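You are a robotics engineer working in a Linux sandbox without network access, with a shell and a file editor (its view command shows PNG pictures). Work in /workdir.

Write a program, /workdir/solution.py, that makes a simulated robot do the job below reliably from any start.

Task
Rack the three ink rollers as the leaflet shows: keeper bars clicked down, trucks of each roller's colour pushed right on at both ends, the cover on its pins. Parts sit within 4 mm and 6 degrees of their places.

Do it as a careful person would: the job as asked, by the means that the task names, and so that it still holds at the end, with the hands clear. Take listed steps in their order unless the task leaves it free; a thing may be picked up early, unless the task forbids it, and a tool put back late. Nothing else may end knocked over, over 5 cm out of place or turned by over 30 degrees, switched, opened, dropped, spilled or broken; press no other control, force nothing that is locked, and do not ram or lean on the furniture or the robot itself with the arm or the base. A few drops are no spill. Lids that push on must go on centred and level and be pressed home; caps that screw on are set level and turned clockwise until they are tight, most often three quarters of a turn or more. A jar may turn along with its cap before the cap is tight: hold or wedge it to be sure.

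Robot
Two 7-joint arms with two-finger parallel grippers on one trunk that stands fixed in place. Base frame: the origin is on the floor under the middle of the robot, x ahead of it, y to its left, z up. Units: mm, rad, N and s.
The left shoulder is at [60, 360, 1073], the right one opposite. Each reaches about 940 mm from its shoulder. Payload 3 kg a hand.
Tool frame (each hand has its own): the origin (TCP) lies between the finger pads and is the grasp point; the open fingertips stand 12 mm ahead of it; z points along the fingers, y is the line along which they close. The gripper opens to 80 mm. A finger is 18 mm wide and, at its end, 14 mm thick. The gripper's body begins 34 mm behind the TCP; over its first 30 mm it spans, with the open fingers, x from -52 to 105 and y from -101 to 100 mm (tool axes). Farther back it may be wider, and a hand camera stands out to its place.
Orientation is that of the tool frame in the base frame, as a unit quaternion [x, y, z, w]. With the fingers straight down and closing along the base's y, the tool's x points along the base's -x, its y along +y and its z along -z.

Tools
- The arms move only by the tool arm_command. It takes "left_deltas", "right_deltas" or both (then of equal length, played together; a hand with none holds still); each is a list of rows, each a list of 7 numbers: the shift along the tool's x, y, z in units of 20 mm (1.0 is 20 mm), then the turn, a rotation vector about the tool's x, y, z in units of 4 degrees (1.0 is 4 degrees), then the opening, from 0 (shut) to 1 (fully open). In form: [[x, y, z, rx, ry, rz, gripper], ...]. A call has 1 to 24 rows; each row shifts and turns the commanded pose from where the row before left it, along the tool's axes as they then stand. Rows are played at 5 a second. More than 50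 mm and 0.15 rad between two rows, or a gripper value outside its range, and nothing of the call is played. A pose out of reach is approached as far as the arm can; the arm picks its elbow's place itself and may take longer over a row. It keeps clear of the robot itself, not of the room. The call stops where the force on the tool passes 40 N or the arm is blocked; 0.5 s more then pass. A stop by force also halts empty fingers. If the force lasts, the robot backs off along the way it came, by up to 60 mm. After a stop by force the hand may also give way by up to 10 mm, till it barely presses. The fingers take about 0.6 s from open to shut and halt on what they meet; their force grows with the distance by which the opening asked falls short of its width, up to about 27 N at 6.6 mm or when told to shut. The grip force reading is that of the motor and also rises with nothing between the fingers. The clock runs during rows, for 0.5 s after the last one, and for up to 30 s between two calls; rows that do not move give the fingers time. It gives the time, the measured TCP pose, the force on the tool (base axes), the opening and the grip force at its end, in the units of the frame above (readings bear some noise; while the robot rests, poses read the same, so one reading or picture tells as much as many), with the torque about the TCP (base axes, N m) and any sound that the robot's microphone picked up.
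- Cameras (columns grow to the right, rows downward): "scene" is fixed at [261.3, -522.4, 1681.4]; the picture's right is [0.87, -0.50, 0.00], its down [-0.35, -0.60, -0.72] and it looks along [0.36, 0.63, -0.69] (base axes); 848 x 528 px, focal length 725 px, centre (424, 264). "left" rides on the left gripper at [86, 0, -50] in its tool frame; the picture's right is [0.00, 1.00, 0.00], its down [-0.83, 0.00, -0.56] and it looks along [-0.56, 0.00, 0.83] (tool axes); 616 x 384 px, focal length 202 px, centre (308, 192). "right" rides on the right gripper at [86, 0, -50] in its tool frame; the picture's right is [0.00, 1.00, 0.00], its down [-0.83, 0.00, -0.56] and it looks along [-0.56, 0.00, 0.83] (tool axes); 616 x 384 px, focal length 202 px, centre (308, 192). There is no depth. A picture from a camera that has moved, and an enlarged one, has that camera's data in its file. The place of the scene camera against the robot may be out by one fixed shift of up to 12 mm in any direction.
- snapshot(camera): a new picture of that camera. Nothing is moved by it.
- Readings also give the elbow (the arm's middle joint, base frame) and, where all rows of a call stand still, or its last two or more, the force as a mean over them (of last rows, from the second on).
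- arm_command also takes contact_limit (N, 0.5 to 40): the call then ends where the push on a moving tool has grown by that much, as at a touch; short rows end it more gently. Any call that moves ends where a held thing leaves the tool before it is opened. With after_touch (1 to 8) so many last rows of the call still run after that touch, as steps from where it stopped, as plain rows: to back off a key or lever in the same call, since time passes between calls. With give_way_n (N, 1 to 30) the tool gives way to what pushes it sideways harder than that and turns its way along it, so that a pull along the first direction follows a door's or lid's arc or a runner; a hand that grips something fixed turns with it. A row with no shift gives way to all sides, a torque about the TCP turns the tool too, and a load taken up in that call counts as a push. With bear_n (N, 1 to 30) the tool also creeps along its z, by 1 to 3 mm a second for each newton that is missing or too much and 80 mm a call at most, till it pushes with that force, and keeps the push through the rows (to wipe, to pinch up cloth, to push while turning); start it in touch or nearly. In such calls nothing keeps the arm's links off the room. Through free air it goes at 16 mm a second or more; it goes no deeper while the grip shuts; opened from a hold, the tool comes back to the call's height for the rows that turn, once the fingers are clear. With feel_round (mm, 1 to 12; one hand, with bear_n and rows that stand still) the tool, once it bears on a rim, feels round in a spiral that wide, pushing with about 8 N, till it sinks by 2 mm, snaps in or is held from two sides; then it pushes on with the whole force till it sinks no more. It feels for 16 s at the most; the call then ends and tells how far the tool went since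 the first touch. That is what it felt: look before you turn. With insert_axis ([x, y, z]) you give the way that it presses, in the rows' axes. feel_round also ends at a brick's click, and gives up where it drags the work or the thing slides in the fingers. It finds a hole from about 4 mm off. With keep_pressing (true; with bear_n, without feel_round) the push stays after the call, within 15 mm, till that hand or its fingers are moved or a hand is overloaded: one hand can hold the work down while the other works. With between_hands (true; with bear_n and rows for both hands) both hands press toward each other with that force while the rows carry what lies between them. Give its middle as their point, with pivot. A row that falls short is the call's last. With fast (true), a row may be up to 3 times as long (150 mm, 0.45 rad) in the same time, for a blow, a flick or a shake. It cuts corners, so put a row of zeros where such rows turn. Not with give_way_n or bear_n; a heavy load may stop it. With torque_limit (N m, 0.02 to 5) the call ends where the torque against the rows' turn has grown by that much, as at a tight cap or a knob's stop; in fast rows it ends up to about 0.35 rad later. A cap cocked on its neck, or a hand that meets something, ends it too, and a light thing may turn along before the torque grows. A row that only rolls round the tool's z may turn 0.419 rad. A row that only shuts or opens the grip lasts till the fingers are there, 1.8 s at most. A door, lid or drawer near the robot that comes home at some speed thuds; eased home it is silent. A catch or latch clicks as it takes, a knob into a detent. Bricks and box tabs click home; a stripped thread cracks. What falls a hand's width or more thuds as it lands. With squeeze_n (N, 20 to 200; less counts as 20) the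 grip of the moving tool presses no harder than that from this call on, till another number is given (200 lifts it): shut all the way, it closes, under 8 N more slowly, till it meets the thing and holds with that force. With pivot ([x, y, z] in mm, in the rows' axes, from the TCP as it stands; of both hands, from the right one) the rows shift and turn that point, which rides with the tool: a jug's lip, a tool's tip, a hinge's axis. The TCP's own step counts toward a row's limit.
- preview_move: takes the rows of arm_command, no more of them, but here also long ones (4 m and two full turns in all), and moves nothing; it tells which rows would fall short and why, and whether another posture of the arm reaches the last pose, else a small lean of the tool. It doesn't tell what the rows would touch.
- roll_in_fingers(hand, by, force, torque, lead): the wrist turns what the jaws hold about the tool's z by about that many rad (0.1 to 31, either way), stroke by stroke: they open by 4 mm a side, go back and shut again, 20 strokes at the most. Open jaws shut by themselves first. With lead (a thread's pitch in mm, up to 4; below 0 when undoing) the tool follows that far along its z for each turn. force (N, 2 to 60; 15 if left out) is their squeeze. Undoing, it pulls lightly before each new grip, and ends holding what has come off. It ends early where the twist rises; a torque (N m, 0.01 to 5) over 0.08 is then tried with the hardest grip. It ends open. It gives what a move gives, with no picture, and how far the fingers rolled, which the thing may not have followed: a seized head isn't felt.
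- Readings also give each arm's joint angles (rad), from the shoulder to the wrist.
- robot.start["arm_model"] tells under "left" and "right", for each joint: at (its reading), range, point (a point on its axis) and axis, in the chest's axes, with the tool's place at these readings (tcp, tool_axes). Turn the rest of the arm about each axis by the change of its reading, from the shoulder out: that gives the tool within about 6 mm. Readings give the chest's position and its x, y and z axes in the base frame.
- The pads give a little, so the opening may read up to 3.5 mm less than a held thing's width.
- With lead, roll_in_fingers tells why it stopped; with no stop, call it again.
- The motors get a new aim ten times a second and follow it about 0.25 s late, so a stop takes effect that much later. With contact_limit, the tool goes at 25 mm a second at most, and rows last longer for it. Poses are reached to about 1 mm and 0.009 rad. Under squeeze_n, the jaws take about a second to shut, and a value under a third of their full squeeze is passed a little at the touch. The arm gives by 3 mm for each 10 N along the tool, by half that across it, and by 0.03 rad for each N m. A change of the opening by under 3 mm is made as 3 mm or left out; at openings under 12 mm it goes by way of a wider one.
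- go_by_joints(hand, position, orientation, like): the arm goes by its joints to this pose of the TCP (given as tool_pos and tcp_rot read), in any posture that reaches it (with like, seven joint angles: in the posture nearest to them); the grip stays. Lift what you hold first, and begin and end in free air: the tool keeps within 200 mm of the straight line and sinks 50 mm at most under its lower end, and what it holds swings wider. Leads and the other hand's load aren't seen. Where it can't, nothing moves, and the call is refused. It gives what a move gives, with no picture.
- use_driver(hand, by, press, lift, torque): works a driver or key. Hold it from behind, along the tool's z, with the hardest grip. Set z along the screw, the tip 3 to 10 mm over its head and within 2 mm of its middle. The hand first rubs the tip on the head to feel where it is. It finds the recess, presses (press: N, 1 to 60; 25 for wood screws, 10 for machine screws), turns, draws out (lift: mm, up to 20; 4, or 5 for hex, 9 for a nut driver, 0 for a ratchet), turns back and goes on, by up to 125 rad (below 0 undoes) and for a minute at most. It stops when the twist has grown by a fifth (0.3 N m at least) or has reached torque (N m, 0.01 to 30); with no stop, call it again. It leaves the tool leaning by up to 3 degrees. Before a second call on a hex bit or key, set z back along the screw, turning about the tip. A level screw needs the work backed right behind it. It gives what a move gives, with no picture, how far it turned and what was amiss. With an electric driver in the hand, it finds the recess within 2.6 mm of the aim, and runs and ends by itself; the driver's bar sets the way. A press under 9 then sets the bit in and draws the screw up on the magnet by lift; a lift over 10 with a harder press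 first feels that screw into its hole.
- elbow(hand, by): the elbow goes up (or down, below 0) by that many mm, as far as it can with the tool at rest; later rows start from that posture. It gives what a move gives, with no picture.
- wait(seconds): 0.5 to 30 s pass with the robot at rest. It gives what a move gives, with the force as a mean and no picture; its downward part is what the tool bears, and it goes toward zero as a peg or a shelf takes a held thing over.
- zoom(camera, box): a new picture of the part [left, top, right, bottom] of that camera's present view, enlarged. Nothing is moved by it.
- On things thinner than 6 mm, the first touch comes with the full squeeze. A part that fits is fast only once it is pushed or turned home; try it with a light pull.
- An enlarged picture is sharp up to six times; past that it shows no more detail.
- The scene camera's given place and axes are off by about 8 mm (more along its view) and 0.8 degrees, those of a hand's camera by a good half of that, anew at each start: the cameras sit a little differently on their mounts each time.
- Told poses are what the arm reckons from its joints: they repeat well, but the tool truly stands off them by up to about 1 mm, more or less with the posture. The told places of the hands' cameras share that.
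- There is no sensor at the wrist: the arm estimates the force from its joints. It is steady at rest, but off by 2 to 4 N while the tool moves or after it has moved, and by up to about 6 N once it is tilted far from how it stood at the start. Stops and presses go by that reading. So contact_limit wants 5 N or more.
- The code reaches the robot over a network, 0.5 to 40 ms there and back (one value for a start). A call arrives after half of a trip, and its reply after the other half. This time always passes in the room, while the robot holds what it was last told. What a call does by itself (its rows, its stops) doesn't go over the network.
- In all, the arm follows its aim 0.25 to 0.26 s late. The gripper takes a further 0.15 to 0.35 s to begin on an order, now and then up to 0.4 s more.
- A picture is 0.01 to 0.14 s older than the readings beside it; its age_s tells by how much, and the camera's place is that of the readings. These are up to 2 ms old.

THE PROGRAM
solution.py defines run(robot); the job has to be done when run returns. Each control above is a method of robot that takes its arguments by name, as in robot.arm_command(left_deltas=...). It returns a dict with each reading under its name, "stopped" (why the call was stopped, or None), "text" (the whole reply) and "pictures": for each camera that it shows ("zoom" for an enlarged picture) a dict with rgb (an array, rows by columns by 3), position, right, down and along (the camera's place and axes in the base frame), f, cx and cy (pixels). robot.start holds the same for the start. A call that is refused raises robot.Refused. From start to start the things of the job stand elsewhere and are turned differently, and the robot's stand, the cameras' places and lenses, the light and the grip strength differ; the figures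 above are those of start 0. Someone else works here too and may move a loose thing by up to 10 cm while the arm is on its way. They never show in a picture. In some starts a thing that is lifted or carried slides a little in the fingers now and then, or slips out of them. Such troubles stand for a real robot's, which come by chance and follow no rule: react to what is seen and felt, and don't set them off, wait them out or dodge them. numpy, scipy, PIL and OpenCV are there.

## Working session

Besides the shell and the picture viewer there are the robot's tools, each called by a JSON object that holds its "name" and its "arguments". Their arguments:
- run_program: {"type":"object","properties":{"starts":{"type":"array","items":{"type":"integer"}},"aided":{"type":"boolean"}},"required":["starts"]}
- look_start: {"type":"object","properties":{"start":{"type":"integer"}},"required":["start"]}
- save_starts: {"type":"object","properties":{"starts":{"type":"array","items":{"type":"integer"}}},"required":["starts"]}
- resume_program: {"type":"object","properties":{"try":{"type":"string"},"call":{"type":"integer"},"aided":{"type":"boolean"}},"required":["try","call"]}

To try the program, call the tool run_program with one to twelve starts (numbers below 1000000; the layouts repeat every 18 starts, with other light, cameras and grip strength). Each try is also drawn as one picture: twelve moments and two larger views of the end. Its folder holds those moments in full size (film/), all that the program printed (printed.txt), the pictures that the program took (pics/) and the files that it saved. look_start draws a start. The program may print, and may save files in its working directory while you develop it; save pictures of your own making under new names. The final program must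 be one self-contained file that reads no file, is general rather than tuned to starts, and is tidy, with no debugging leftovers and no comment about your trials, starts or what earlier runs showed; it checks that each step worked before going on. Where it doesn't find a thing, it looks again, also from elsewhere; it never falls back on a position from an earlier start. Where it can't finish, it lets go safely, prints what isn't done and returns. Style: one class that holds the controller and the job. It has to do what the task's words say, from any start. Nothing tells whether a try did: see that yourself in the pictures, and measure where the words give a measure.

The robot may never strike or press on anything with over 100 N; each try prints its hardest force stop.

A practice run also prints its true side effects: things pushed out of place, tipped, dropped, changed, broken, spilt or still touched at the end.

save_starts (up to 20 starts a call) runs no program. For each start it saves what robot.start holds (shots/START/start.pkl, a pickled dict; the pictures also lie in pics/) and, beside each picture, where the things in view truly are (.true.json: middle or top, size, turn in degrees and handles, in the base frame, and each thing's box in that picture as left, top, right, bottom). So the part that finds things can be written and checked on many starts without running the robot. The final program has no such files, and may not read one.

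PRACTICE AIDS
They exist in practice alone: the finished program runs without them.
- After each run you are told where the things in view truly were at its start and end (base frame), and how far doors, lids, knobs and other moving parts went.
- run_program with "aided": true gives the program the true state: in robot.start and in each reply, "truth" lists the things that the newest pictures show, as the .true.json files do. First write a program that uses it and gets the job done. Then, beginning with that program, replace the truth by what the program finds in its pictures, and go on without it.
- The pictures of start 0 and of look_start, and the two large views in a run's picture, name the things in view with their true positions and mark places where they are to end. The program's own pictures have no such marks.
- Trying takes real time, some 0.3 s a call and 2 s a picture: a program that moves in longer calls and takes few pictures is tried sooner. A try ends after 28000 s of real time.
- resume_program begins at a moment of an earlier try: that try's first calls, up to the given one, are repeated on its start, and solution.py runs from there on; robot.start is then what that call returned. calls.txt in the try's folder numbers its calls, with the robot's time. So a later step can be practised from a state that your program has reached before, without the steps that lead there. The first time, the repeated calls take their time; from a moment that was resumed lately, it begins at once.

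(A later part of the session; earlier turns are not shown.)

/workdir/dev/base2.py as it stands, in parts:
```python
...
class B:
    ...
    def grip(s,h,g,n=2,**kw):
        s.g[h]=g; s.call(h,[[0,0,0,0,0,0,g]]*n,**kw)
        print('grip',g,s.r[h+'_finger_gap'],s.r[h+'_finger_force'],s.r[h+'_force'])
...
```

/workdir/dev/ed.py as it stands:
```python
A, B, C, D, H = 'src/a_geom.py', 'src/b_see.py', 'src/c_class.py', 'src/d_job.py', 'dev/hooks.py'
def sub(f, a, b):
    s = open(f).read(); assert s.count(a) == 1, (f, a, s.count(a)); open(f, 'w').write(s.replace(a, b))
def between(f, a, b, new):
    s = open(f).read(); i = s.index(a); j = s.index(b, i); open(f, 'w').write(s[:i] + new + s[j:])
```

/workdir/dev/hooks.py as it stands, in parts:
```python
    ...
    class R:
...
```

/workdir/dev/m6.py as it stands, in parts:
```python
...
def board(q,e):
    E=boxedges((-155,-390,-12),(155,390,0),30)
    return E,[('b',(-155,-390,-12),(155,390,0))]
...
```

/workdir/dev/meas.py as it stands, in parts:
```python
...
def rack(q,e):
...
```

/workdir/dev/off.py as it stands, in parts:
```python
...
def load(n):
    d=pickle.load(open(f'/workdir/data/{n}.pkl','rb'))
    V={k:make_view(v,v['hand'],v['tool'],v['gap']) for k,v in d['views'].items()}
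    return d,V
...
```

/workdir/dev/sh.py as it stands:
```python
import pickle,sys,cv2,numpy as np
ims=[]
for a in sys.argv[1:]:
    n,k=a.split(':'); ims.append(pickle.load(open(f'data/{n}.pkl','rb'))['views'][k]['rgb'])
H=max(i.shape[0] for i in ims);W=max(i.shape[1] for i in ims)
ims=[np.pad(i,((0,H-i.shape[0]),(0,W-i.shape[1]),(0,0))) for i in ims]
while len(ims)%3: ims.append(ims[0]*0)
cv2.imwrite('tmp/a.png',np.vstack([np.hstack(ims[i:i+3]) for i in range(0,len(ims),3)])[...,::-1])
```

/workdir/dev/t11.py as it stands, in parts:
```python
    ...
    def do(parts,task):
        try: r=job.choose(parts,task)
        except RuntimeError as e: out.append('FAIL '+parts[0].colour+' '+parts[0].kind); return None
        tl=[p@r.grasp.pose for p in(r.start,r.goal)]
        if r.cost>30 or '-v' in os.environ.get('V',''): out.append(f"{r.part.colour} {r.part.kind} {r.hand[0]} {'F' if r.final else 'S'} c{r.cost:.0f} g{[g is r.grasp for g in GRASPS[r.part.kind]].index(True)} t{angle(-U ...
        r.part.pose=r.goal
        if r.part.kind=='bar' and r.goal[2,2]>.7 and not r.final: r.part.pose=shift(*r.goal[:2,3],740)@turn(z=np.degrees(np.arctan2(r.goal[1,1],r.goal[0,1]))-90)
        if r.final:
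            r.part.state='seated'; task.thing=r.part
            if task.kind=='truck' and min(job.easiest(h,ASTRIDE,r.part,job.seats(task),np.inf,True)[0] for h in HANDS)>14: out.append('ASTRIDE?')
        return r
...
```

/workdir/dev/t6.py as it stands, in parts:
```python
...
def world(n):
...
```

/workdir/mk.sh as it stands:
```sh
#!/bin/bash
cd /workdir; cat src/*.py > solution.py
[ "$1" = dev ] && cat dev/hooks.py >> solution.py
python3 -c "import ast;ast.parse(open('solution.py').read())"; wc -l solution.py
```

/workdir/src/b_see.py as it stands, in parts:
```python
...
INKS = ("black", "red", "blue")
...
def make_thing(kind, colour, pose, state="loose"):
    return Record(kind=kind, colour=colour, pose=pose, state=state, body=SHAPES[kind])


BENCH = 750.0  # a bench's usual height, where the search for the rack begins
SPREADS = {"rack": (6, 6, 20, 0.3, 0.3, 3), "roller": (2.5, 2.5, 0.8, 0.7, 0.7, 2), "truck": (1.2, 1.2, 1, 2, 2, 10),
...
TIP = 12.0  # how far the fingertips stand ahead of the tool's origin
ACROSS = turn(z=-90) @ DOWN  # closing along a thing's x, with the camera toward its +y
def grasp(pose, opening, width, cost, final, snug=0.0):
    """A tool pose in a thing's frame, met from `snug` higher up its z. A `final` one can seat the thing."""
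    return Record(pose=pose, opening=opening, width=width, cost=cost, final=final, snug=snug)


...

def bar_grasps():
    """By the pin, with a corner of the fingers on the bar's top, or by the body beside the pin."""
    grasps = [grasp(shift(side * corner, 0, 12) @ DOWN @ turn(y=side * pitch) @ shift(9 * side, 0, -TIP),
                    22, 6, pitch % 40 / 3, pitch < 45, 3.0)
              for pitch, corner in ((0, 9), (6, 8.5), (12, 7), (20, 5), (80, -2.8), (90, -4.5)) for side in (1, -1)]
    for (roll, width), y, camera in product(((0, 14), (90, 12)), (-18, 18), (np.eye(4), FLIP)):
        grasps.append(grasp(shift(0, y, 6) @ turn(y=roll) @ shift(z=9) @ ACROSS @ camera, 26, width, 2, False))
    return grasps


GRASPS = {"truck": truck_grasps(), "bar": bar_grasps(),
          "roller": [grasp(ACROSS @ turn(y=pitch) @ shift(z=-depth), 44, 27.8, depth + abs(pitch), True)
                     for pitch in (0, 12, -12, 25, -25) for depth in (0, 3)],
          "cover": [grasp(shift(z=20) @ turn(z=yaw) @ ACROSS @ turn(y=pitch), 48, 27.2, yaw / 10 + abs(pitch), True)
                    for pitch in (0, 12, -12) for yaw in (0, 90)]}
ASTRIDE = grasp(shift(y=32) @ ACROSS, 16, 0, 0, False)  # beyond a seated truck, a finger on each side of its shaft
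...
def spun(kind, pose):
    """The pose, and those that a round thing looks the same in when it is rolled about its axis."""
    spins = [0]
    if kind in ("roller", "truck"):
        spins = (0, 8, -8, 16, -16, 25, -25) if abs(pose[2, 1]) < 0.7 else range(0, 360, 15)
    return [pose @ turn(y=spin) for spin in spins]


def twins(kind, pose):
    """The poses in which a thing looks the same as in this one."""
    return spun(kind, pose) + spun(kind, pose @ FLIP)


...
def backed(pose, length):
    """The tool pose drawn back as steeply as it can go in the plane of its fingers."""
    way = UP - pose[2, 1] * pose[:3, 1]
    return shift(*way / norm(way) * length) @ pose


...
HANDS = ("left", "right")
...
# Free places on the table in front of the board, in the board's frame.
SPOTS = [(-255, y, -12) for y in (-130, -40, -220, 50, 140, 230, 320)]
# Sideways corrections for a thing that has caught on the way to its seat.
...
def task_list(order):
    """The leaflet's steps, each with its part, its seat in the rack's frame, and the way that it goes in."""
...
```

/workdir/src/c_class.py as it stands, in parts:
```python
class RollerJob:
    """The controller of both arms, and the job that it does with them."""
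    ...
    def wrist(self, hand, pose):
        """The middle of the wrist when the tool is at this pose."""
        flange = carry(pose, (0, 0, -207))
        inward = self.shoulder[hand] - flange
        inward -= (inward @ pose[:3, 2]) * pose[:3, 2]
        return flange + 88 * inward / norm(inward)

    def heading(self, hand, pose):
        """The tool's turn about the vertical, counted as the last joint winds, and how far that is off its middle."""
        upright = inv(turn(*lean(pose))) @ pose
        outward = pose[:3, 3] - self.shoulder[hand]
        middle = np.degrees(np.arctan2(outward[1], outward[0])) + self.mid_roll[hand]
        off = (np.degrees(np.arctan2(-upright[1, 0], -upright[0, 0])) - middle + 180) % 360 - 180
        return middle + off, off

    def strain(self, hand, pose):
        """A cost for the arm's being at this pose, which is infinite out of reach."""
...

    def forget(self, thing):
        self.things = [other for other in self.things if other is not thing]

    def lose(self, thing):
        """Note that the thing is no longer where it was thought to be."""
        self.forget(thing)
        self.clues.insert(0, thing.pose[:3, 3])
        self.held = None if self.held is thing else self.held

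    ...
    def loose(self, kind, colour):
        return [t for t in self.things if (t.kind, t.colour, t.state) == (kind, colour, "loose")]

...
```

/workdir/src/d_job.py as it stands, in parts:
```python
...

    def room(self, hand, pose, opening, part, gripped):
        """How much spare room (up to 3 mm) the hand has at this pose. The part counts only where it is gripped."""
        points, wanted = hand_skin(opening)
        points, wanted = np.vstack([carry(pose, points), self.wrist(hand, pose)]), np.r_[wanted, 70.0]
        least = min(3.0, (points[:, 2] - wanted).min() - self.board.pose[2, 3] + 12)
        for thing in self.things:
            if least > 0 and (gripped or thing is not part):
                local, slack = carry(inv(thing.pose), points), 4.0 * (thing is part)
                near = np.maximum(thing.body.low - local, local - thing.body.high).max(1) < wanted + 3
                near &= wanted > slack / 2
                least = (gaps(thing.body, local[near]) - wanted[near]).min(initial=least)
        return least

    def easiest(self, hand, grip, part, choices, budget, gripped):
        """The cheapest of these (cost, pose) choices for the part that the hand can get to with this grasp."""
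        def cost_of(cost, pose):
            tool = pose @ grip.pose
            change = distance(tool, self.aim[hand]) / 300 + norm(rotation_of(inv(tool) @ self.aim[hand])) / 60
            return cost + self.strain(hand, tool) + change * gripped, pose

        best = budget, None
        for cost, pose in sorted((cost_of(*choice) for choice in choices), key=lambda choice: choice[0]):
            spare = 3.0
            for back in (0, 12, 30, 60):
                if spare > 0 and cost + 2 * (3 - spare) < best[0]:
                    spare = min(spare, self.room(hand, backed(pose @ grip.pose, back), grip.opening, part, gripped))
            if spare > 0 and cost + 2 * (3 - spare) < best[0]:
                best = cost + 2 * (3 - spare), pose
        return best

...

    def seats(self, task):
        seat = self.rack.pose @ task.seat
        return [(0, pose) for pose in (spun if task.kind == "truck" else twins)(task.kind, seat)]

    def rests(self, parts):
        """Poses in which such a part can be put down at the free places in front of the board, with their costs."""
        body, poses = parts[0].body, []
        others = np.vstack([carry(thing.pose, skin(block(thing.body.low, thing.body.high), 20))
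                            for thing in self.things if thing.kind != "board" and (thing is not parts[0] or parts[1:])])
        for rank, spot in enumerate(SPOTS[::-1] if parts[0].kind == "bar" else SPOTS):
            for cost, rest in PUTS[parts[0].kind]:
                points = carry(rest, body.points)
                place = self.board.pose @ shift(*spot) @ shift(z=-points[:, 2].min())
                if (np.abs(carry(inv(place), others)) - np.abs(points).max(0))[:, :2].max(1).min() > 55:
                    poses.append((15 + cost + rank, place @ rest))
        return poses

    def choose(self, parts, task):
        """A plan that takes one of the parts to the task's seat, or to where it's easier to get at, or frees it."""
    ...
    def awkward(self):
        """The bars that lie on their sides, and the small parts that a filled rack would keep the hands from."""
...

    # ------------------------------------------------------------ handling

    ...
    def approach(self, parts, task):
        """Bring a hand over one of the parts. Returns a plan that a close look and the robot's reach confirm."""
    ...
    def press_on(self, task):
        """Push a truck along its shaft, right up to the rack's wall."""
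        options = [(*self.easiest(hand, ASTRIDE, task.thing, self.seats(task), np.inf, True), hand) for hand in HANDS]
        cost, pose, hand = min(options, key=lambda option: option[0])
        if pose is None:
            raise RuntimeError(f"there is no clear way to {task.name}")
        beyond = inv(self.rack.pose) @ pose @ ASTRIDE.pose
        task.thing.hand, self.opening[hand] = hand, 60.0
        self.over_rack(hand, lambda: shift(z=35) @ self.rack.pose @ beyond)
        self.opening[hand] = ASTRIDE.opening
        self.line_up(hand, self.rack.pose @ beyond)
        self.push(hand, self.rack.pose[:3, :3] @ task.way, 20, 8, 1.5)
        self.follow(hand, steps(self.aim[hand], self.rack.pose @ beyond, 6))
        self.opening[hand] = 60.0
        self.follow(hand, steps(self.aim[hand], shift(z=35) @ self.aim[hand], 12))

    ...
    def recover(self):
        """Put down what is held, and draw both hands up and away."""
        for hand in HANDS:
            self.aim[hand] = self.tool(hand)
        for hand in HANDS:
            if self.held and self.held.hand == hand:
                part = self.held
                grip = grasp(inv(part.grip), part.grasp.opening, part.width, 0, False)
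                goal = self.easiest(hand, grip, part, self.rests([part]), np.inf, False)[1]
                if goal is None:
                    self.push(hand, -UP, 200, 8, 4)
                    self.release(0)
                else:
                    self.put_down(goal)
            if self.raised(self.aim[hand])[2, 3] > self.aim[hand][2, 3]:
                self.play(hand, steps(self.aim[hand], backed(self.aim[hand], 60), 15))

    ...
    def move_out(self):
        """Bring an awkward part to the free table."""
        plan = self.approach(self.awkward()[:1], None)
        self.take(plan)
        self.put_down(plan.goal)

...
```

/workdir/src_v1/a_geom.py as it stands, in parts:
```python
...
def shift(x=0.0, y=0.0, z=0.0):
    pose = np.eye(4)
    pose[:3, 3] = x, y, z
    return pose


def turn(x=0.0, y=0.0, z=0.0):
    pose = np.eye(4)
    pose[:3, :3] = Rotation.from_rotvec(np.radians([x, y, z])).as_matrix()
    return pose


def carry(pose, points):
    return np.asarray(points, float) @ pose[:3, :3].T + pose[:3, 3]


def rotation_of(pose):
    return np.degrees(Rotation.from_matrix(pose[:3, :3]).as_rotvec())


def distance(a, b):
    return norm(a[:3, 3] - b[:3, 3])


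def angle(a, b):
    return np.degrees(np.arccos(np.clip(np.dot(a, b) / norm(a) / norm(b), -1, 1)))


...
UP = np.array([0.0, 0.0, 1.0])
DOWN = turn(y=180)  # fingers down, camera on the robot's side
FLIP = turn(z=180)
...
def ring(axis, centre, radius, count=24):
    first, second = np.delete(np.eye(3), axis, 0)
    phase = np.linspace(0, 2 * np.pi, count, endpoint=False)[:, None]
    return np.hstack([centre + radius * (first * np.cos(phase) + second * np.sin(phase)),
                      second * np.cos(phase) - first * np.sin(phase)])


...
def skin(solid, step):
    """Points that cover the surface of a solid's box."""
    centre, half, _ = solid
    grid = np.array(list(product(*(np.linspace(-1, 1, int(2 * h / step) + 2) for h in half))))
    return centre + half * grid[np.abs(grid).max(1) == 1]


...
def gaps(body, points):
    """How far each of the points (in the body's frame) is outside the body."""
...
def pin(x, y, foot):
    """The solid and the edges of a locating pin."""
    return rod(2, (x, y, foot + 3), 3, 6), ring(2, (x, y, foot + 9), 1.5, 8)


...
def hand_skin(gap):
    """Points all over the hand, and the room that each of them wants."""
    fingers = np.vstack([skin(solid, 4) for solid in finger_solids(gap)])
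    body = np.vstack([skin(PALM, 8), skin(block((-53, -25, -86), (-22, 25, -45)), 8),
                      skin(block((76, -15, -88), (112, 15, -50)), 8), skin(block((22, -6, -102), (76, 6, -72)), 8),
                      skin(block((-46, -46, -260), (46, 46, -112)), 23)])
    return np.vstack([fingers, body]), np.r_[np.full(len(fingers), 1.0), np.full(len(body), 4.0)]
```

```bash
cd /workdir && export OMP_NUM_THREADS=1; (for s in 1 2 3; do N=1.2 S=$s python3 dev/t11.py 18 21 24 25 34 35; done > tmp/o1) & (for s in 4 5 6; do N=1.2 S=$s python3 dev/t11.py 18 21 24 25 34 35; done > tmp/o2); wait; cat tmp/o1 tmp/o2 | sort | sed 's/ y[-0-9]*\/[-0-9]*//g; s/brass //g' | cut -c1-260
```

```text
18 10.3  bar l S c97 g11 t0/0; bar l S c44 g8 t10/45; | blue truck l S c35 g3 t12/8;
18 10.3  bar l S c99 g11 t0/0; bar l S c44 g8 t10/45; | blue truck l S c37 g3 t12/8;
18 11.3  bar l S c98 g11 t0/0; bar l S c44 g8 t10/45; | blue truck l S c34 g3 t12/8;
18 17.0 UNDONE black truck r S c40 g0 t25/0; bar l S c97 g11 t0/0; FAIL bar bar l S c44 g8 t10/45; |
18 9.7  bar l S c97 g11 t0/0; bar l S c44 g8 t10/45; |
18 9.8  bar l S c96 g11 t0/0; bar l S c44 g8 t10/45; |
21 14.4  black truck l S c39 g0 t25/0; bar l S c92 g10 t0/0; bar l S c45 g8 t10/45; | blue truck l S c32 g0 t16/0;
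21 14.7  black truck r S c38 g0 t25/0; bar l S c95 g10 t0/0; bar l S c45 g8 t10/45; |
21 14.8  black truck l S c37 g0 t25/0; bar l S c94 g18 t0/0; bar l S c45 g8 t10/45; |
21 15.7  black truck l S c35 g0 t25/0; bar l S c95 g10 t0/0; bar l S c45 g8 t10/45; | blue truck l S c32 g0 t16/0;
21 16.0 UNDONE FAIL black truck bar l S c91 g10 t0/0; bar l S c45 g8 t10/45; |
21 16.4 UNDONE FAIL black truck bar l S c91 g10 t0/0; bar l S c45 g8 t10/45; |
24 11.5  |
24 12.1  |
24 6.6  |
24 7.1  | black truck r S c37 g0 t25/0;
24 9.6  |
24 9.6  | black truck r S c37 g0 t25/0;
25 10.1  bar l S c103 g9 t10/10; bar l S c44 g8 t10/45; | black truck r S c33 g3 t11/8; black truck r S c38 g0 t16/0; blue truck l S c36 g0 t16/0;
25 7.5  bar l S c48 g8 t10/45; | black truck r S c35 g3 t11/8; black truck r S c39 g0 t16/0; blue truck l S c36 g0 t16/0;
25 7.8  bar l S c48 g8 t10/45; | black truck r S c35 g0 t16/0; blue truck l S c35 g0 t25/0;
25 9.3  bar l S c102 g9 t10/10; bar l S c44 g8 t10/45; | black truck r S c38 g0 t16/0; black truck r S c39 g0 t16/0; blue truck l S c36 g0 t16/0;
25 9.4  bar l S c100 g9 t10/10; bar l S c44 g8 t10/45; | black truck r S c34 g3 t11/8; black truck r S c39 g0 t16/0; blue truck l S c37 g0 t16/0;
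25 9.8  bar l S c103 g9 t10/10; bar l S c44 g8 t10/45; | black truck r S c35 g3 t11/8; black truck r S c38 g0 t16/0; blue truck l S c36 g0 t16/0;
34 10.7  bar l S c91 g19 t0/0; bar l S c44 g8 t10/45; |
34 9.5  bar l S c90 g17 t0/0; bar l S c44 g8 t10/45; |
34 9.5  bar l S c91 g19 t0/0; bar l S c44 g8 t10/45; | red truck r S c34 g0 t16/0;
34 9.6  bar l S c91 g19 t0/0; bar l S c44 g8 t10/45; |
34 9.6  bar l S c91 g19 t0/0; bar l S c44 g8 t10/45; |
34 9.9  bar l S c91 g19 t0/0; bar l S c44 g8 t10/45; |
35 16.0 UNDONE bar l S c94 g11 t0/0; bar l S c89 g10 t0/0; bar l S c44 g8 t10/45; FAIL bar |
35 18.0 UNDONE bar l S c92 g11 t0/0; bar l S c89 g10 t0/0; bar l S c44 g8 t10/45; FAIL bar |
35 18.4  bar l S c91 g11 t0/0; bar l S c89 g10 t0/0; bar l S c44 g8 t10/45; bar l S c105 g9 t10/10; bar l S c48 g8 t10/45; |
35 18.7  bar l S c93 g11 t0/0; bar l S c89 g10 t0/0; bar l S c44 g8 t10/45; bar l S c104 g9 t10/10; bar l S c48 g8 t10/45; |
35 19.0  bar l S c92 g11 t0/0; bar l S c89 g10 t0/0; bar l S c44 g8 t10/45; bar l S c105 g9 t10/10; bar l S c48 g8 t10/45; |
35 20.2  bar l S c91 g11 t0/0; bar l S c89 g10 t0/0; bar l S c44 g8 t10/45; bar l S c104 g9 t10/10; bar l S c48 g8 t10/45; |
```

```bash
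cd /workdir && python3 dev/sh.py 21:s0 21:s2 35:s0 18:s0 25:s0 25:s2; python3 - <<'E'
import pickle,numpy as np
for n in (18,21,25,35):
    d=pickle.load(open(f'/workdir/data/{n}.pkl','rb')); print(n,d['rack'],[(x['name'].split()[0][:3]+x['name'][-3:],*(np.array(x['centre'])-d['rack']).round().astype(int).tolist(),x['yaw']) for x in d['truth'] if x['name'][-3:] in('uck','bar')])
E
cat dev/t13.py
```

```text
18 [652. 210. 752.] [('blauck', 119, -225, 14, -90.0), ('blauck', 172, -275, 14, -90.0), ('reduck', 119, -275, 14, -90.0), ('reduck', 172, -325, 14, -90.0), ('bluuck', 119, -325, 14, -90.0), ('bluuck', 181, -148, 14, 25.0), ('keebar', 130, 0, 10, 0.0), ('keebar', 169, 36, 7, 71.0)]
21 [602. 160. 752.] [('blauck', 83, -106, 14, -167.0), ('blauck', 174, -275, 14, -90.0), ('reduck', 119, -275, 14, -90.0), ('reduck', 174, -325, 14, -90.0), ('bluuck', 121, -325, 14, -90.0), ('bluuck', 171, -143, 14, 88.0), ('keebar', 136, 34, 7, 177.0), ('keebar', 175, 0, 10, 0.0)]
25 [652. 210. 752.] [('blauck', 147, -206, 15, 124.0), ('blauck', 173, -275, 14, -90.0), ('reduck', 95, -272, 14, -171.0), ('reduck', 173, -325, 14, -90.0), ('bluuck', 120, -325, 14, -90.0), ('bluuck', 182, -144, 14, 97.0), ('keebar', 130, 0, 10, 0.0), ('keebar', 178, 82, 7, 89.0)]
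35 [602. 160. 752.] [('blauck', 130, -187, 14, 120.0), ('blauck', 174, -275, 14, -90.0), ('reduck', 121, -275, 14, -90.0), ('reduck', 174, -325, 14, -90.0), ('bluuck', 121, -325, 14, -90.0), ('bluuck', 149, -132, 14, 147.0), ('keebar', 117, 21, 7, 74.0), ('keebar', 169, 68, 7, 79.0)]
exec(open('dev/t6.py').read().split("if __name__")[0])
n=int(sys.argv[1]); xy=np.array(eval(sys.argv[2]))
d,V,job=world(n); job.things=[job.rack,job.board]+[make_thing(*w) for w in pickle.load(open(f'data/w{n}.pkl','rb'))[2:]]
part=min(job.things[3:],key=lambda t:norm(t.pose[:2,3]-d['rack'][:2]-xy)); print(part.colour,part.kind,part.pose[:3,3]-d['rack'],'axis',part.pose[:3,1])
ALL=job.things; R=[]
for (gi,g),hand,(ti,p) in product(enumerate(GRASPS[part.kind]),HANDS,enumerate(twins(part.kind,part.pose))):
    T=p@g.pose; s=job.strain(hand,T)
    if s<np.inf:
        rs=[]
        for t in ALL:
            job.things=[t]; rs.append((min(job.room(hand,backed(T,b),g.opening,part,True) for b in(0,12,30,60)),f'{t.colour} {t.kind}'))
        R.append((min(rs),gi,hand,ti,round(s,1),round(angle(-UP,T[:3,2])),round(job.heading(hand,T)[0])))
for r in sorted(R,reverse=True)[:8]: print(r)
```

View /workdir/tmp/a.png

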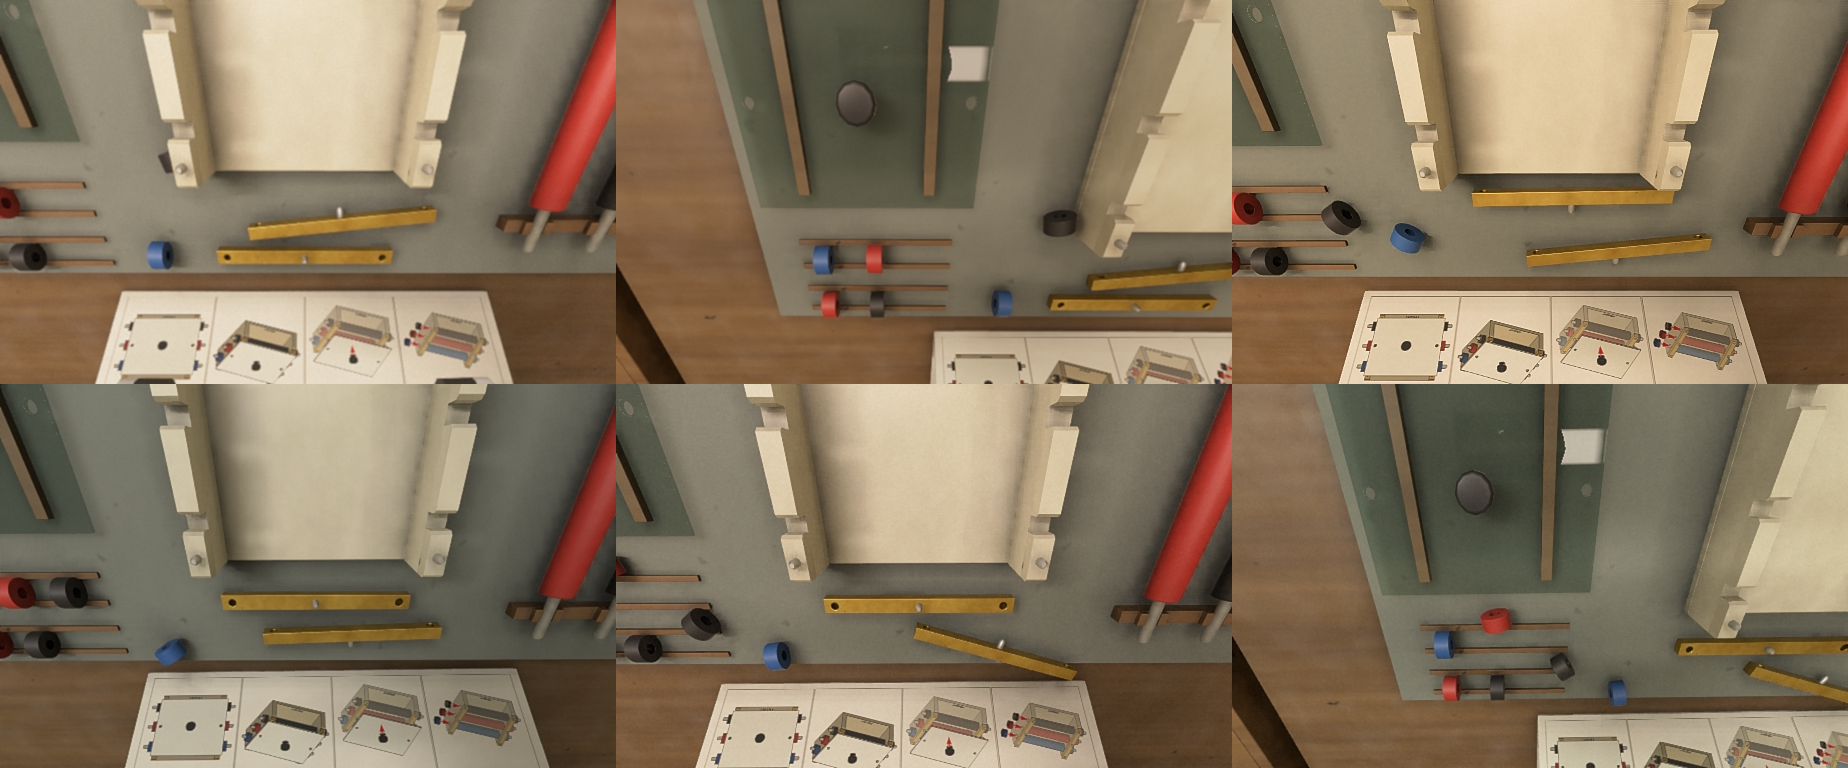

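```bash
cd /workdir && python3 - <<'E'
exec(open('dev/ed.py').read())
sub(A, "Rotation.from_rotvec(np.radians([x, y, z])).as_matrix()", "cv2.Rodrigues(np.radians([x, y, z], dtype=float))[0]")
sub(A, "np.degrees(Rotation.from_matrix(pose[:3, :3]).as_rotvec())", "np.degrees(cv2.Rodrigues(pose[:3, :3])[0].ravel())")
sub(A, "np.full(len(body), 4.0)", "np.full(len(body), 2.5)")
sub(B, "(0, 8, -8, 16, -16, 25, -25) if", "(0, 8, -8, 16, -16, 25, -25, 34, -34, 43, -43) if")
between(B, "def bar_grasps", "GRASPS = {", '''def bar_grasps():
    """By the pin, with a corner of the fingers on the bar's top, or by the body beside the pin."""
    grasps = [grasp(shift(side * corner, 0, 12 + out) @ DOWN @ turn(y=side * pitch) @ shift(9 * side, 0, -TIP),
                    22, 6, cost, pitch < 45, 3.0)
              for pitch, corner, out, cost in ((0, 9, 0, 0), (6, 8.5, 0, 2), (12, 7, 0, 4), (20, 5, 0, 7), (80, -2.8, 0, 3),
                                               (90, -4.5, 0, 5), (100, -5, 2.1, 20)) for side in (1, -1)]
    for (roll, width), y, camera, pitch, slack in product(((0, 14), (90, 12)), (-18, 18), (np.eye(4), FLIP), (0, 20), (12, 5)):
        pose = shift(0, y, 6) @ turn(y=roll) @ shift(z=9 + pitch / 8) @ ACROSS @ camera @ turn(y=pitch)
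        grasps.append(grasp(pose, width + slack, width, 14 - slack + pitch / 4, False))
    return grasps


''')
between(D, "            spare = 3.0\n", "        return best", '''            spare = 3.0
            for back in (0, 12, 30, 60):
                if spare > 0 and cost + (3 - spare) ** 2 < best[0]:
                    spare = min(spare, self.room(hand, backed(pose @ grip.pose, back), grip.opening, part, gripped))
            if spare > 0 and cost + (3 - spare) ** 2 < best[0]:
                best = cost + (3 - spare) ** 2, pose
''')
E
cat > dev/t15.py <<'E'
# random scatter stress test of the planner
exec(open('dev/t6.py').read().split("if __name__")[0])
WORLD={}
def scatter(seed):
    rng=np.random.default_rng(seed); n=[20,23,27,28,30,32,33][seed%7]
    if n not in WORLD: WORLD[n]=world(n)
    d,V,job=WORLD[n]; R=job.rack.pose; job.shunned=[]; job.tasks=task_list(INKS)
    old=[make_thing(*w) for w in pickle.load(open(f'data/w{n}.pkl','rb'))[2:]]
    job.things=[job.rack,job.board]+[t for t in old if t.kind in('leaflet','roller','cover')]
    tr=[make_thing('truck',c,R@shift(x,y,14)) for c,x,y in(('black',120,-225),('black',173,-275),('red',120,-275),('red',173,-325),('blue',120,-325),('blue',173,-225))]
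    br=[make_thing('bar','brass',R@shift(x)) for x in(130,175)]
    job.things+=tr+br
    def free(t):
        P=carry(t.pose,np.vstack([skin(s,4) for s in t.body.solids]) if t.kind=='bar' else np.vstack([ring(1,(0,y,0),13.9)[:,:3] for y in(-7,0,7)]))
        return all(gaps(o.body,carry(inv(o.pose),P)).min()>(-1.5 if o.kind=='board' else .5) for o in job.things if o is not t)
    for t in list(rng.permutation(tr)[:rng.integers(1,4)])+list(rng.permutation(br)[:rng.integers(0,3)]):
        home=t.pose
        for _ in range(100):
            if t.kind=='truck':
                t.pose=R@shift(rng.uniform(70,188),rng.uniform(-290,-100))@turn(z=rng.uniform(0,360))@(shift(z=14) if rng.random()>float(os.environ.get('FLAT',.1)) else shift(z=7)@turn(x=90))
            else: t.pose=R@shift(rng.uniform(105,185),rng.uniform(-40,90))@turn(z=rng.normal()*9)@[np.eye(4),shift(-6,0,7)@turn(y=90),shift(6,0,7)@turn(y=-90)][rng.choice(3,p=[.2,.4,.4])]
            if free(t): break
        else: t.pose=home
    return job
def desc(job,t):
    p=inv(job.rack.pose)@t.pose
    return f"{t.kind}({p[0,3]:.0f},{p[1,3]:.0f} ax{np.degrees(np.arctan2(p[1,1],p[0,1]))%180:.0f} "+(f"pin{p[:3,2].round().astype(int)})" if t.kind=='bar' else 'flat)' if abs(p[2,1])>.7 else ')')
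def simulate(job):
    out=[];moves=[0]
    def do(parts,task):
        try: r=job.choose(parts,task)
        except RuntimeError as e: out.append('FAIL '+desc(job,parts[0])); job.things+=parts; return None
        r.part.pose=r.goal; moves[0]+=1
        if r.part.kind=='bar' and r.goal[2,2]>.7 and not r.final: r.part.pose=shift(*r.goal[:2,3],740)@turn(z=np.degrees(np.arctan2(r.goal[1,1],r.goal[0,1]))-90)
        if r.final: r.part.state='seated'; task.thing=r.part
        return r
    for _ in range(10):
        A=job.awkward()
        if not A or not do(A[:1],None): break
    out.append('|')
    for task in job.tasks:
        for _ in range(6):
            if not task.thing and not do(job.loose(task.kind,task.colour),task): break
        if not task.thing: out.append('UNDONE '+task.name); break
    return out,moves[0]
if __name__=='__main__':
    for seed in map(int,sys.argv[1:]):
        job=scatter(seed); t0=time.time(); out,m=simulate(job)
        print(seed,f'x{job.rack.pose[0,3]:.0f}',round(time.time()-t0),m,*out,flush=True)
E
export OMP_NUM_THREADS=1; timeout 570 python3 dev/t15.py $(seq 0 2 58) > tmp/o1 & timeout 570 python3 dev/t15.py $(seq 1 2 59) > tmp/o2; wait; cat tmp/o1 tmp/o2 | wc -l; cat tmp/o1 tmp/o2 | grep -E "FAIL|UNDONE"; cat tmp/o1 tmp/o2 | awk '{s+=$3;m+=$4}END{print s/NR,m/NR}'
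```

```text
44
0 x652 6 5 FAIL bar(121,48 ax93 pin[-1  0  0]) | FAIL bar(121,48 ax93 pin[-1  0  0]) UNDONE the right keeper bar
14 x652 16 9 FAIL bar(124,-35 ax97 pin[-1  0  0]) | FAIL bar(124,-35 ax97 pin[-1  0  0]) UNDONE the right keeper bar
28 x652 59 16 FAIL truck(91,-191 ax134 flat) | FAIL truck(91,-191 ax134 flat) UNDONE the right blue truck
36 x602 42 8 FAIL bar(150,-5 ax91 pin[-1  0  0]) | FAIL bar(106,21 ax97 pin[1 0 0]) UNDONE the left keeper bar
7 x652 31 18 FAIL truck(105,-124 ax92 ) |
9 x602 12 6 FAIL truck(162,-102 ax85 ) | FAIL bar(161,61 ax83 pin[-1  0  0]) UNDONE the right keeper bar
13 x602 14 12 FAIL truck(79,-110 ax131 flat) | FAIL truck(79,-110 ax131 flat) UNDONE the right black truck
17 x602 30 18 FAIL bar(130,0 ax90 pin[0 0 1]) |
21 x652 38 18 FAIL bar(175,0 ax90 pin[0 0 1]) |
27 x602 46 13 FAIL truck(121,-224 ax54 flat) | FAIL truck(121,-224 ax54 flat) UNDONE the right black truck
25.4545 14.75
```

```bash
cd /workdir && python3 - <<'E'
import pickle,numpy as np
home=[(120,-225),(173,-225),(120,-275),(173,-275),(120,-325),(173,-325),(130,0),(175,0)]
for n in range(18,36):
    d=pickle.load(open(f'/workdir/data/{n}.pkl','rb')); o=[]
    for x in d['truth']:
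        c=np.array(x['centre'])-d['rack']
        if x['name'][-3:] in('uck','bar') and min(np.hypot(*(c[:2]-h)) for h in home)>4: o.append((x['name'][:3],*c.round().astype(int).tolist(),int(x['yaw'])))
        if x['name'][-3:] in ('ver',) and np.hypot(*(c[:2]-(-10,-280)))>3: o.append(('cover',*c))
        if x['name'].endswith('ink roller') and abs(c[0]-45)>3: o.append(('roller',*c))
        if 'leaf' in x['name']: o.append(('L',*c[:2].astype(int).tolist()))
    print(n%18,d['rack'][:2].astype(int),*o)
E
```

```text
0 [652 210] ('blu', 181, -148, 14, 25) ('kee', 169, 36, 7, 71)
1 [602 210] ('bla', 124, -177, 14, 26) ('blu', 173, -180, 14, 31)
2 [652 210] ('blu', 147, -123, 14, 175)
3 [602 160] ('bla', 83, -106, 14, -167) ('blu', 171, -143, 14, 88) ('kee', 136, 34, 7, 177) ('L', 325, 0)
4 [602 210] ('bla', 90, -149, 14, 58) ('blu', 159, -124, 14, 162) ('kee', 188, 56, 7, 71)
5 [602 160] ('bla', 99, -123, 14, 163) ('blu', 164, -169, 14, -64) ('L', 320, 23)
6 [602 160] ('bla', 151, -163, 14, 174) ('bla', 173, -288, 15, -149) ('red', 120, -261, 14, 20) ('blu', 185, -172, 14, 30) ('L', 324, -77)
7 [652 210] ('bla', 147, -206, 15, 124) ('red', 95, -272, 14, -171) ('blu', 182, -144, 14, 97) ('kee', 178, 82, 7, 89)
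8 [602 160] ('bla', 103, -154, 14, 114) ('blu', 156, -140, 14, 73)
9 [602 160] ('bla', 131, -150, 14, -16) ('blu', 171, -191, 14, -27)
10 [602 160] ('bla', 145, -125, 14, 24) ('red', 172, -313, 14, -91)
11 [602 160] ('bla', 127, -148, 14, 149) ('red', 120, -261, 14, 23) ('blu', 167, -153, 14, 10) ('kee', 127, 69, 7, 71)
12 [602 160] ('blu', 157, -170, 14, 60)
13 [602 160] ('bla', 145, -193, 14, 91) ('bla', 173, -234, 15, -31) ('blu', 190, -174, 14, -170) ('kee', 162, 34, 7, 171)
14 [602 160] ('bla', 122, -194, 14, 124) ('blu', 149, -119, 14, -171)
15 [602 160] ('bla', 130, -152, 14, 104) ('blu', 175, -146, 14, 16)
16 [652 210] ('bla', 92, -154, 14, 67) ('blu', 145, -189, 14, -179) ('kee', 133, 13, 7, 4)
17 [602 160] ('bla', 130, -187, 14, 120) ('blu', 149, -132, 14, 147) ('kee', 117, 21, 7, 74) ('kee', 169, 68, 7, 79)
```

```bash
cd /workdir && cat > dev/t16.py <<'E'
exec(open('dev/t15.py').read().split("if __name__=='__main__'")[0])
def why(job,part):
    ALL=job.things; R=[]
    for (gi,g),hand,(ti,p) in product(enumerate(GRASPS[part.kind]),HANDS,enumerate(twins(part.kind,part.pose))):
        T=p@g.pose; s=job.strain(hand,T)
        if s<np.inf:
            rs=[]
            for t in ALL:
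                job.things=[t]; rs.append((round(min(job.room(hand,backed(T,b),g.opening,part,True) for b in(0,12,30,60)),1),f'{t.colour} {t.kind}'))
            R.append((min(rs),gi,hand[0],round(angle(-UP,T[:3,2])),round(job.heading(hand,T)[0])))
    job.things=ALL
    print('   why',desc(job,part),'rests',len(job.rests([part])),*[f'{r[0][0]} {r[0][1]} g{r[1]} {r[2]} t{r[3]} y{r[4]};' for r in sorted(R,reverse=True)[:4]])
ch=RollerJob.choose
def choose(s,parts,task):
    try: r=ch(s,parts,task)
    except RuntimeError:
        s.things+=parts; why(s,parts[0]); raise SystemError
    if not r.final or os.environ.get('V'): print('  ',desc(s,r.part),'for',desc(s,parts[0]) if r.part not in parts[:1] else '',f"c{r.cost:.0f} g{[g is r.grasp for g in GRASPS[r.part.kind]].index(True)}",carry(inv(s.board.pose),r.goal[:3,3]).round())
    return r
Record.__eq__
RollerJob.choose=lambda s,p,t: choose(s,p,t)
for seed in map(int,sys.argv[1:]):
    job=scatter(seed); print(seed)
    try: simulate(job)
    except SystemError: pass
E
sed -i 's/if r.part not in parts\[:1\]/if r.part is not parts[0]/' dev/t16.py; export OMP_NUM_THREADS=1; python3 dev/t16.py 0 14 36 28 > tmp/o1 & python3 dev/t16.py 9 17 7 27 > tmp/o2; wait; cat tmp/o1 tmp/o2
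```

```text
0
   bar(157,49 ax88 pin[0 0 1]) for bar(121,48 ax93 pin[-1  0  0]) c18 g0 [-255.  320.  -12.]
   why bar(121,48 ax93 pin[-1  0  0]) rests 48 -0.3 pale rack g31 l t0 y-87; -0.5 pale rack g33 l t20 y-87; -2.3 pale rack g41 l t20 y-87; -3.6 pale rack g32 l t20 y-87;
14
   truck(146,-186 ax4 ) for truck(146,-150 ax54 ) c41 g0 [-255. -130.    2.]
   bar(136,76 ax88 pin[1 0 0]) for  c109 g9 [-255.  230.   -5.]
   bar(-208,231 ax90 pin[-1  0  0]) for  c47 g8 [-255.  320.   -8.]
   truck(146,-150 ax54 ) for bar(124,-35 ax97 pin[-1  0  0]) c32 g0 [-255.  -40.    2.]
   truck(173,-225 ax90 ) for  c41 g0 [-255. -220.    2.]
   why bar(124,-35 ax97 pin[-1  0  0]) rests 0 -1.3 pale rack g41 l t20 y-83; -2.5 pale rack g39 l t0 y-83; -3.8 pale rack g13 l t10 y-173; -3.8 pale rack g12 l t10 y7;
36
   truck(120,-275 ax90 ) for truck(87,-228 ax57 ) c18 g1 [-255. -130.    2.]
   truck(130,-188 ax45 ) for truck(87,-228 ax57 ) c19 g1 [-255.  -40.    2.]
   truck(173,-225 ax90 ) for truck(87,-228 ax57 ) c25 g1 [-255. -220.    2.]
   truck(180,-249 ax11 ) for truck(87,-228 ax57 ) c23 g1 [-255.   50.    2.]
   cover(-10,-281 ax90 ) for truck(87,-228 ax57 ) c25 g0 [-255.  320.  -12.]
   why bar(150,-5 ax91 pin[-1  0  0]) rests 0 -0.2 brass bar g41 l t20 y-89; -2.0 brass bar g43 l t0 y91; -2.0 brass bar g39 l t0 y-89; -3.5 brass bar g40 l t20 y-89;
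28
   truck(133,-141 ax29 ) for  c30 g0 [-255. -130.    2.]
   truck(120,-225 ax90 ) for truck(88,-225 ax170 ) c31 g0 [-255.  -40.    2.]
   truck(120,-275 ax90 ) for truck(88,-225 ax170 ) c24 g1 [-255. -220.    2.]
   truck(173,-225 ax90 ) for truck(88,-225 ax170 ) c42 g0 [-255.   50.    2.]
   cover(-9,-280 ax90 ) for truck(88,-225 ax170 ) c25 g0 [-255.  320.  -12.]
   truck(88,-225 ax170 ) for truck(91,-191 ax134 flat) c35 g0 [-255.  140.    2.]
   why truck(91,-191 ax134 flat) rests 0 3.0 black cover g22 r t0 y164; 3.0 black cover g22 r t0 y149; 3.0 black cover g22 r t0 y134; 3.0 black cover g22 r t0 y119;
9
   bar(175,0 ax90 pin[0 0 1]) for truck(162,-102 ax85 ) c17 g0 [-255.  320.  -12.]
   truck(120,-225 ax90 ) for truck(162,-102 ax85 ) c18 g1 [-255. -130.    2.]
   why truck(162,-102 ax85 ) rests 40 -1.0 grey board g11 r t39 y90; -2.4 grey board g12 l t43 y-87; -2.4 grey board g11 r t43 y93; -3.3 grey board g8 l t29 y-92;
17
   truck(142,-289 ax154 ) for truck(72,-242 ax127 flat) c17 g1 [-255. -130.    2.]
   truck(120,-275 ax90 ) for truck(72,-242 ax127 flat) c19 g1 [-255.  -40.    2.]
   cover(-9,-279 ax90 ) for truck(72,-242 ax127 flat) c25 g0 [-255.  320.  -12.]
   truck(72,-242 ax127 flat) for  c64 g13 [-255. -220.    3.]
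   why bar(130,0 ax90 pin[0 0 1]) rests 0 3.0 black cover g29 l t20 y-90; 3.0 black cover g28 l t20 y-90; 3.0 black cover g27 l t0 y90; 3.0 black cover g27 l t0 y-90;
7
   truck(120,-325 ax90 ) for truck(95,-260 ax131 flat) c20 g1 [-255. -130.    2.]
   truck(173,-275 ax90 ) for truck(95,-260 ax131 flat) c35 g3 [-255.  -40.    2.]
   truck(173,-325 ax90 ) for truck(95,-260 ax131 flat) c30 g1 [-255. -220.    2.]
   cover(-9,-280 ax90 ) for truck(95,-260 ax131 flat) c25 g0 [-255.  320.  -12.]
   truck(95,-260 ax131 flat) for  c66 g13 [-255.   50.    3.]
   truck(187,-139 ax134 ) for  c41 g5 [-255.  140.    2.]
   why truck(105,-124 ax92 ) rests 0 3.0 black cover g7 r t24 y92; 3.0 black cover g6 l t16 y-88; 3.0 black cover g4 l t8 y-88; 3.0 black cover g2 l t0 y-88;
27
   truck(120,-275 ax90 ) for truck(121,-224 ax54 flat) c18 g1 [-255. -130.    2.]
   truck(173,-225 ax90 ) for truck(121,-224 ax54 flat) c27 g1 [-255.  -40.    2.]
   truck(120,-325 ax90 ) for truck(121,-224 ax54 flat) c22 g1 [-255. -220.    2.]
   truck(83,-121 ax79 flat) for truck(121,-224 ax54 flat) c69 g13 [-255.   50.    3.]
   truck(173,-325 ax90 ) for truck(121,-224 ax54 flat) c22 g1 [-255.  140.    2.]
   why truck(121,-224 ax54 flat) rests 20 2.4 black cover g15 r t40 y189; 2.4 black cover g15 l t40 y-171; 2.3 black cover g15 r t40 y174; 2.3 black cover g15 l t40 y-186;
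```

```bash
cd /workdir && python3 - <<'E'
exec(open('dev/ed.py').read())
sub(B, "SPOTS = [(-255, y, -12) for y in (-130, -40, -220, 50, 140, 230, 320)]",
 "SPOTS = {\"truck\": [(-255, y) for y in (-130, -40, -220, 50, -310, 140)] + [(-335, y) for y in (-130, -40, -220, 50)],\n         \"other\": [(-255, y) for y in (320, 230, 410, 140, 50, -130, -310)]}")
sub(D, '''enumerate(SPOTS[::-1] if parts[0].kind == "bar" else SPOTS):''', '''enumerate(SPOTS.get(parts[0].kind, SPOTS["other"])):''')
sub(D, "place = self.board.pose @ shift(*spot) @ shift(z=-points[:, 2].min())", "place = self.board.pose @ shift(*spot, -12 - points[:, 2].min())")
between(D, "    def room(", "    def seats(", '''    def room(self, hand, pose, grip, obstacles, part=None):
        """How much spare room (up to 3 mm) the hand has on its way to a grasp. The fingers may touch the part."""
        skin_points, wanted = hand_skin(grip.opening)
        wanted, least = np.r_[wanted, 70.0], 3.0
        for back in (0, 12, 30, 60):
            tool = backed(pose @ grip.pose, back)
            points = np.vstack([carry(tool, skin_points), self.wrist(hand, tool)])
            least = min(least, (points[:, 2] - wanted).min() - self.board.pose[2, 3] + 12)
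            for thing in obstacles:
                if least <= 0:
                    return least
                local = carry(inv(thing.pose), points)
                near = np.maximum(thing.body.low - local, local - thing.body.high).max(1) < wanted + 3
                near &= wanted > 2 * (thing is part)
                least = (gaps(thing.body, local[near]) - wanted[near]).min(initial=least)
        return least

    def easiest(self, hand, grip, choices, budget, obstacles, part=None):
        """The cheapest of these (cost, pose) choices for a part that the hand can get to with this grasp."""
        def cost_of(cost, pose):
            tool = pose @ grip.pose
            change = distance(tool, self.aim[hand]) / 300 + norm(rotation_of(inv(tool) @ self.aim[hand])) / 60
            return cost + self.strain(hand, tool) + change * (part is not None), pose

        best = budget, None
        for cost, pose in sorted((cost_of(*choice) for choice in choices), key=lambda choice: choice[0]):
            spare = self.room(hand, pose, grip, obstacles, part) if cost < best[0] else 0
            if spare > 0 and cost + (3 - spare) ** 2 < best[0]:
                best = cost + (3 - spare) ** 2, pose
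        return best

    def plan(self, parts, goals, final, obstacles, best=Record(cost=np.inf)):
        """The easiest way to take one of the parts to one of the (cost, pose) goals, if it beats the best so far."""
        least = min((cost for cost, _ in goals), default=np.inf)
        for grip, part, hand in product(sorted(GRASPS[parts[0].kind], key=lambda g: g.cost), parts, HANDS):
            if grip.final or not final:
                starts = [(grip.cost, pose) for pose in twins(part.kind, part.pose) if grip.cost + least < best.cost]
                cost, start = self.easiest(hand, grip, starts, best.cost - least, obstacles, part)
                if start is not None:
                    cost, goal = self.easiest(hand, grip, [(cost + c, g) for c, g in goals], best.cost,
                                              without(obstacles, part))
                    if goal is not None:
                        best = Record(cost=cost, part=part, hand=hand, grasp=grip, start=start, goal=goal, final=final)
        return best

''')
between(D, "    def choose(", "    # ------------------------------------------------------------ handling", '''    def make_way(self, part, depth):
        """A plan that takes something away which keeps the hand from the part."""
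        fixed = [thing for thing in self.things if thing.state != "loose" or thing is part]
        alone, plan = self.plan([part], self.rests([part]), False, fixed), Record(cost=np.inf)
        for other in without(self.things, part) if alone.cost < np.inf else []:
            if plan.cost == np.inf and self.room(alone.hand, alone.start, alone.grasp, [other]) <= 0:
                plan = self.plan([other], self.rests([other]), False, self.things)
                plan = self.make_way(other, depth - 1) if plan.cost == np.inf and depth else plan
        return plan

    def choose(self, parts, task):
        """A plan that takes one of the parts to the task's seat, or to where it's easier to get at, or frees it."""
        seats = self.seats(task) if task and (task.kind, task.colour) == (parts[0].kind, parts[0].colour) else []
        plan = self.plan(parts, self.rests(parts), False, self.things, self.plan(parts, seats, True, self.things))
        for part in parts:
            plan = self.make_way(part, 2) if plan.cost == np.inf else plan
        if plan.cost == np.inf:
            for part in parts:
                self.lose(part)
            raise RuntimeError(f"there is no clear way to take the {parts[0].kind}")
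        return plan

    def awkward(self):
        """A bar that lies on its side, or a small part that a filled rack would keep the hands from, if there is one."""
        filled = self.things + [make_thing(task.kind, task.colour, self.rack.pose @ task.seat) for task in self.tasks[:-1]]
        for part in self.things:
            if part.state == "loose" and part.kind in ("bar", "truck"):
                lying = part.kind == "bar" and part.pose[2, 2] < 0.7
                if lying or self.plan([part], self.rests([part]), False, filled, Record(cost=45)).cost == 45:
                    return [part]
        return []

''')
sub(D, "self.approach(self.awkward()[:1], None)", "self.approach(self.awkward(), None)")
sub(D, "self.easiest(hand, ASTRIDE, task.thing, self.seats(task), np.inf, True), hand) for hand in HANDS]", "self.easiest(hand, ASTRIDE, self.seats(task), np.inf, self.things, task.thing), hand)\n                   for hand in HANDS]")
sub(D, "self.easiest(hand, grip, part, self.rests([part]), np.inf, False)[1]", "self.easiest(hand, grip, self.rests([part]), np.inf, without(self.things, part))[1]")
sub(C, '''    def forget(self, thing):
        self.things = [other for other in self.things if other is not thing]''', '''    def forget(self, thing):
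        self.things = without(self.things, thing)''')
sub(B, "BENCH = 750.0", '''def without(things, thing):
    return [other for other in things if other is not thing]


BENCH = 750.0''')
sub('dev/t11.py', "job.easiest(h,ASTRIDE,r.part,job.seats(task),np.inf,True)", "job.easiest(h,ASTRIDE,job.seats(task),np.inf,job.things,r.part)")
sub('dev/t16.py', "job.things=[t]; rs.append((round(min(job.room(hand,backed(T,b),g.opening,part,True) for b in(0,12,30,60)),1)", "rs.append((round(job.room(hand,p,g,[t],part),1)")
E
export OMP_NUM_THREADS=1; python3 dev/t11.py $(seq 18 26) > tmp/o1 & python3 dev/t11.py $(seq 27 35) > tmp/o2; wait; cat tmp/o1 tmp/o2 | sed 's/ y[-0-9]*\/[-0-9]*//g; s/brass //g'; ./mk.sh dev
```

```text
18 10.7  bar l S c99 g11 t0/0; bar l S c47 g8 t10/45; |
19 6.5  | black truck r S c31 g0 t3/0;
20 6.0  |
21 11.9  black truck l S c36 g0 t16/0; bar l S c92 g10 t0/0; bar l S c47 g8 t10/45; |
22 22.1  bar l S c93 g11 t0/0; bar l S c46 g8 t10/45; |
23 10.4  |
24 22.2  |
25 18.0  bar l S c50 g8 t10/45; | black truck r S c33 g3 t11/8; black truck r S c37 g0 t16/0; blue truck l S c35 g0 t25/0;
26 7.2  | blue truck l S c30 g0 t8/0;
27 4.8  |
28 6.2  |
29 8.5  bar l S c92 g42 t0/0; bar l S c46 g8 t10/45; |
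30 4.6  |
31 15.8  bar l S c94 g10 t0/0; bar l S c46 g8 t10/45; |
32 11.5  |
33 10.7  |
34 20.3  bar l S c91 g42 t0/0; bar l S c46 g8 t10/45; |
35 20.0  bar l S c93 g11 t0/0; bar l S c89 g38 t0/0; bar l S c46 g8 t10/45; bar l S c108 g9 t10/10; bar l S c51 g8 t10/45; |
1488 solution.py
```

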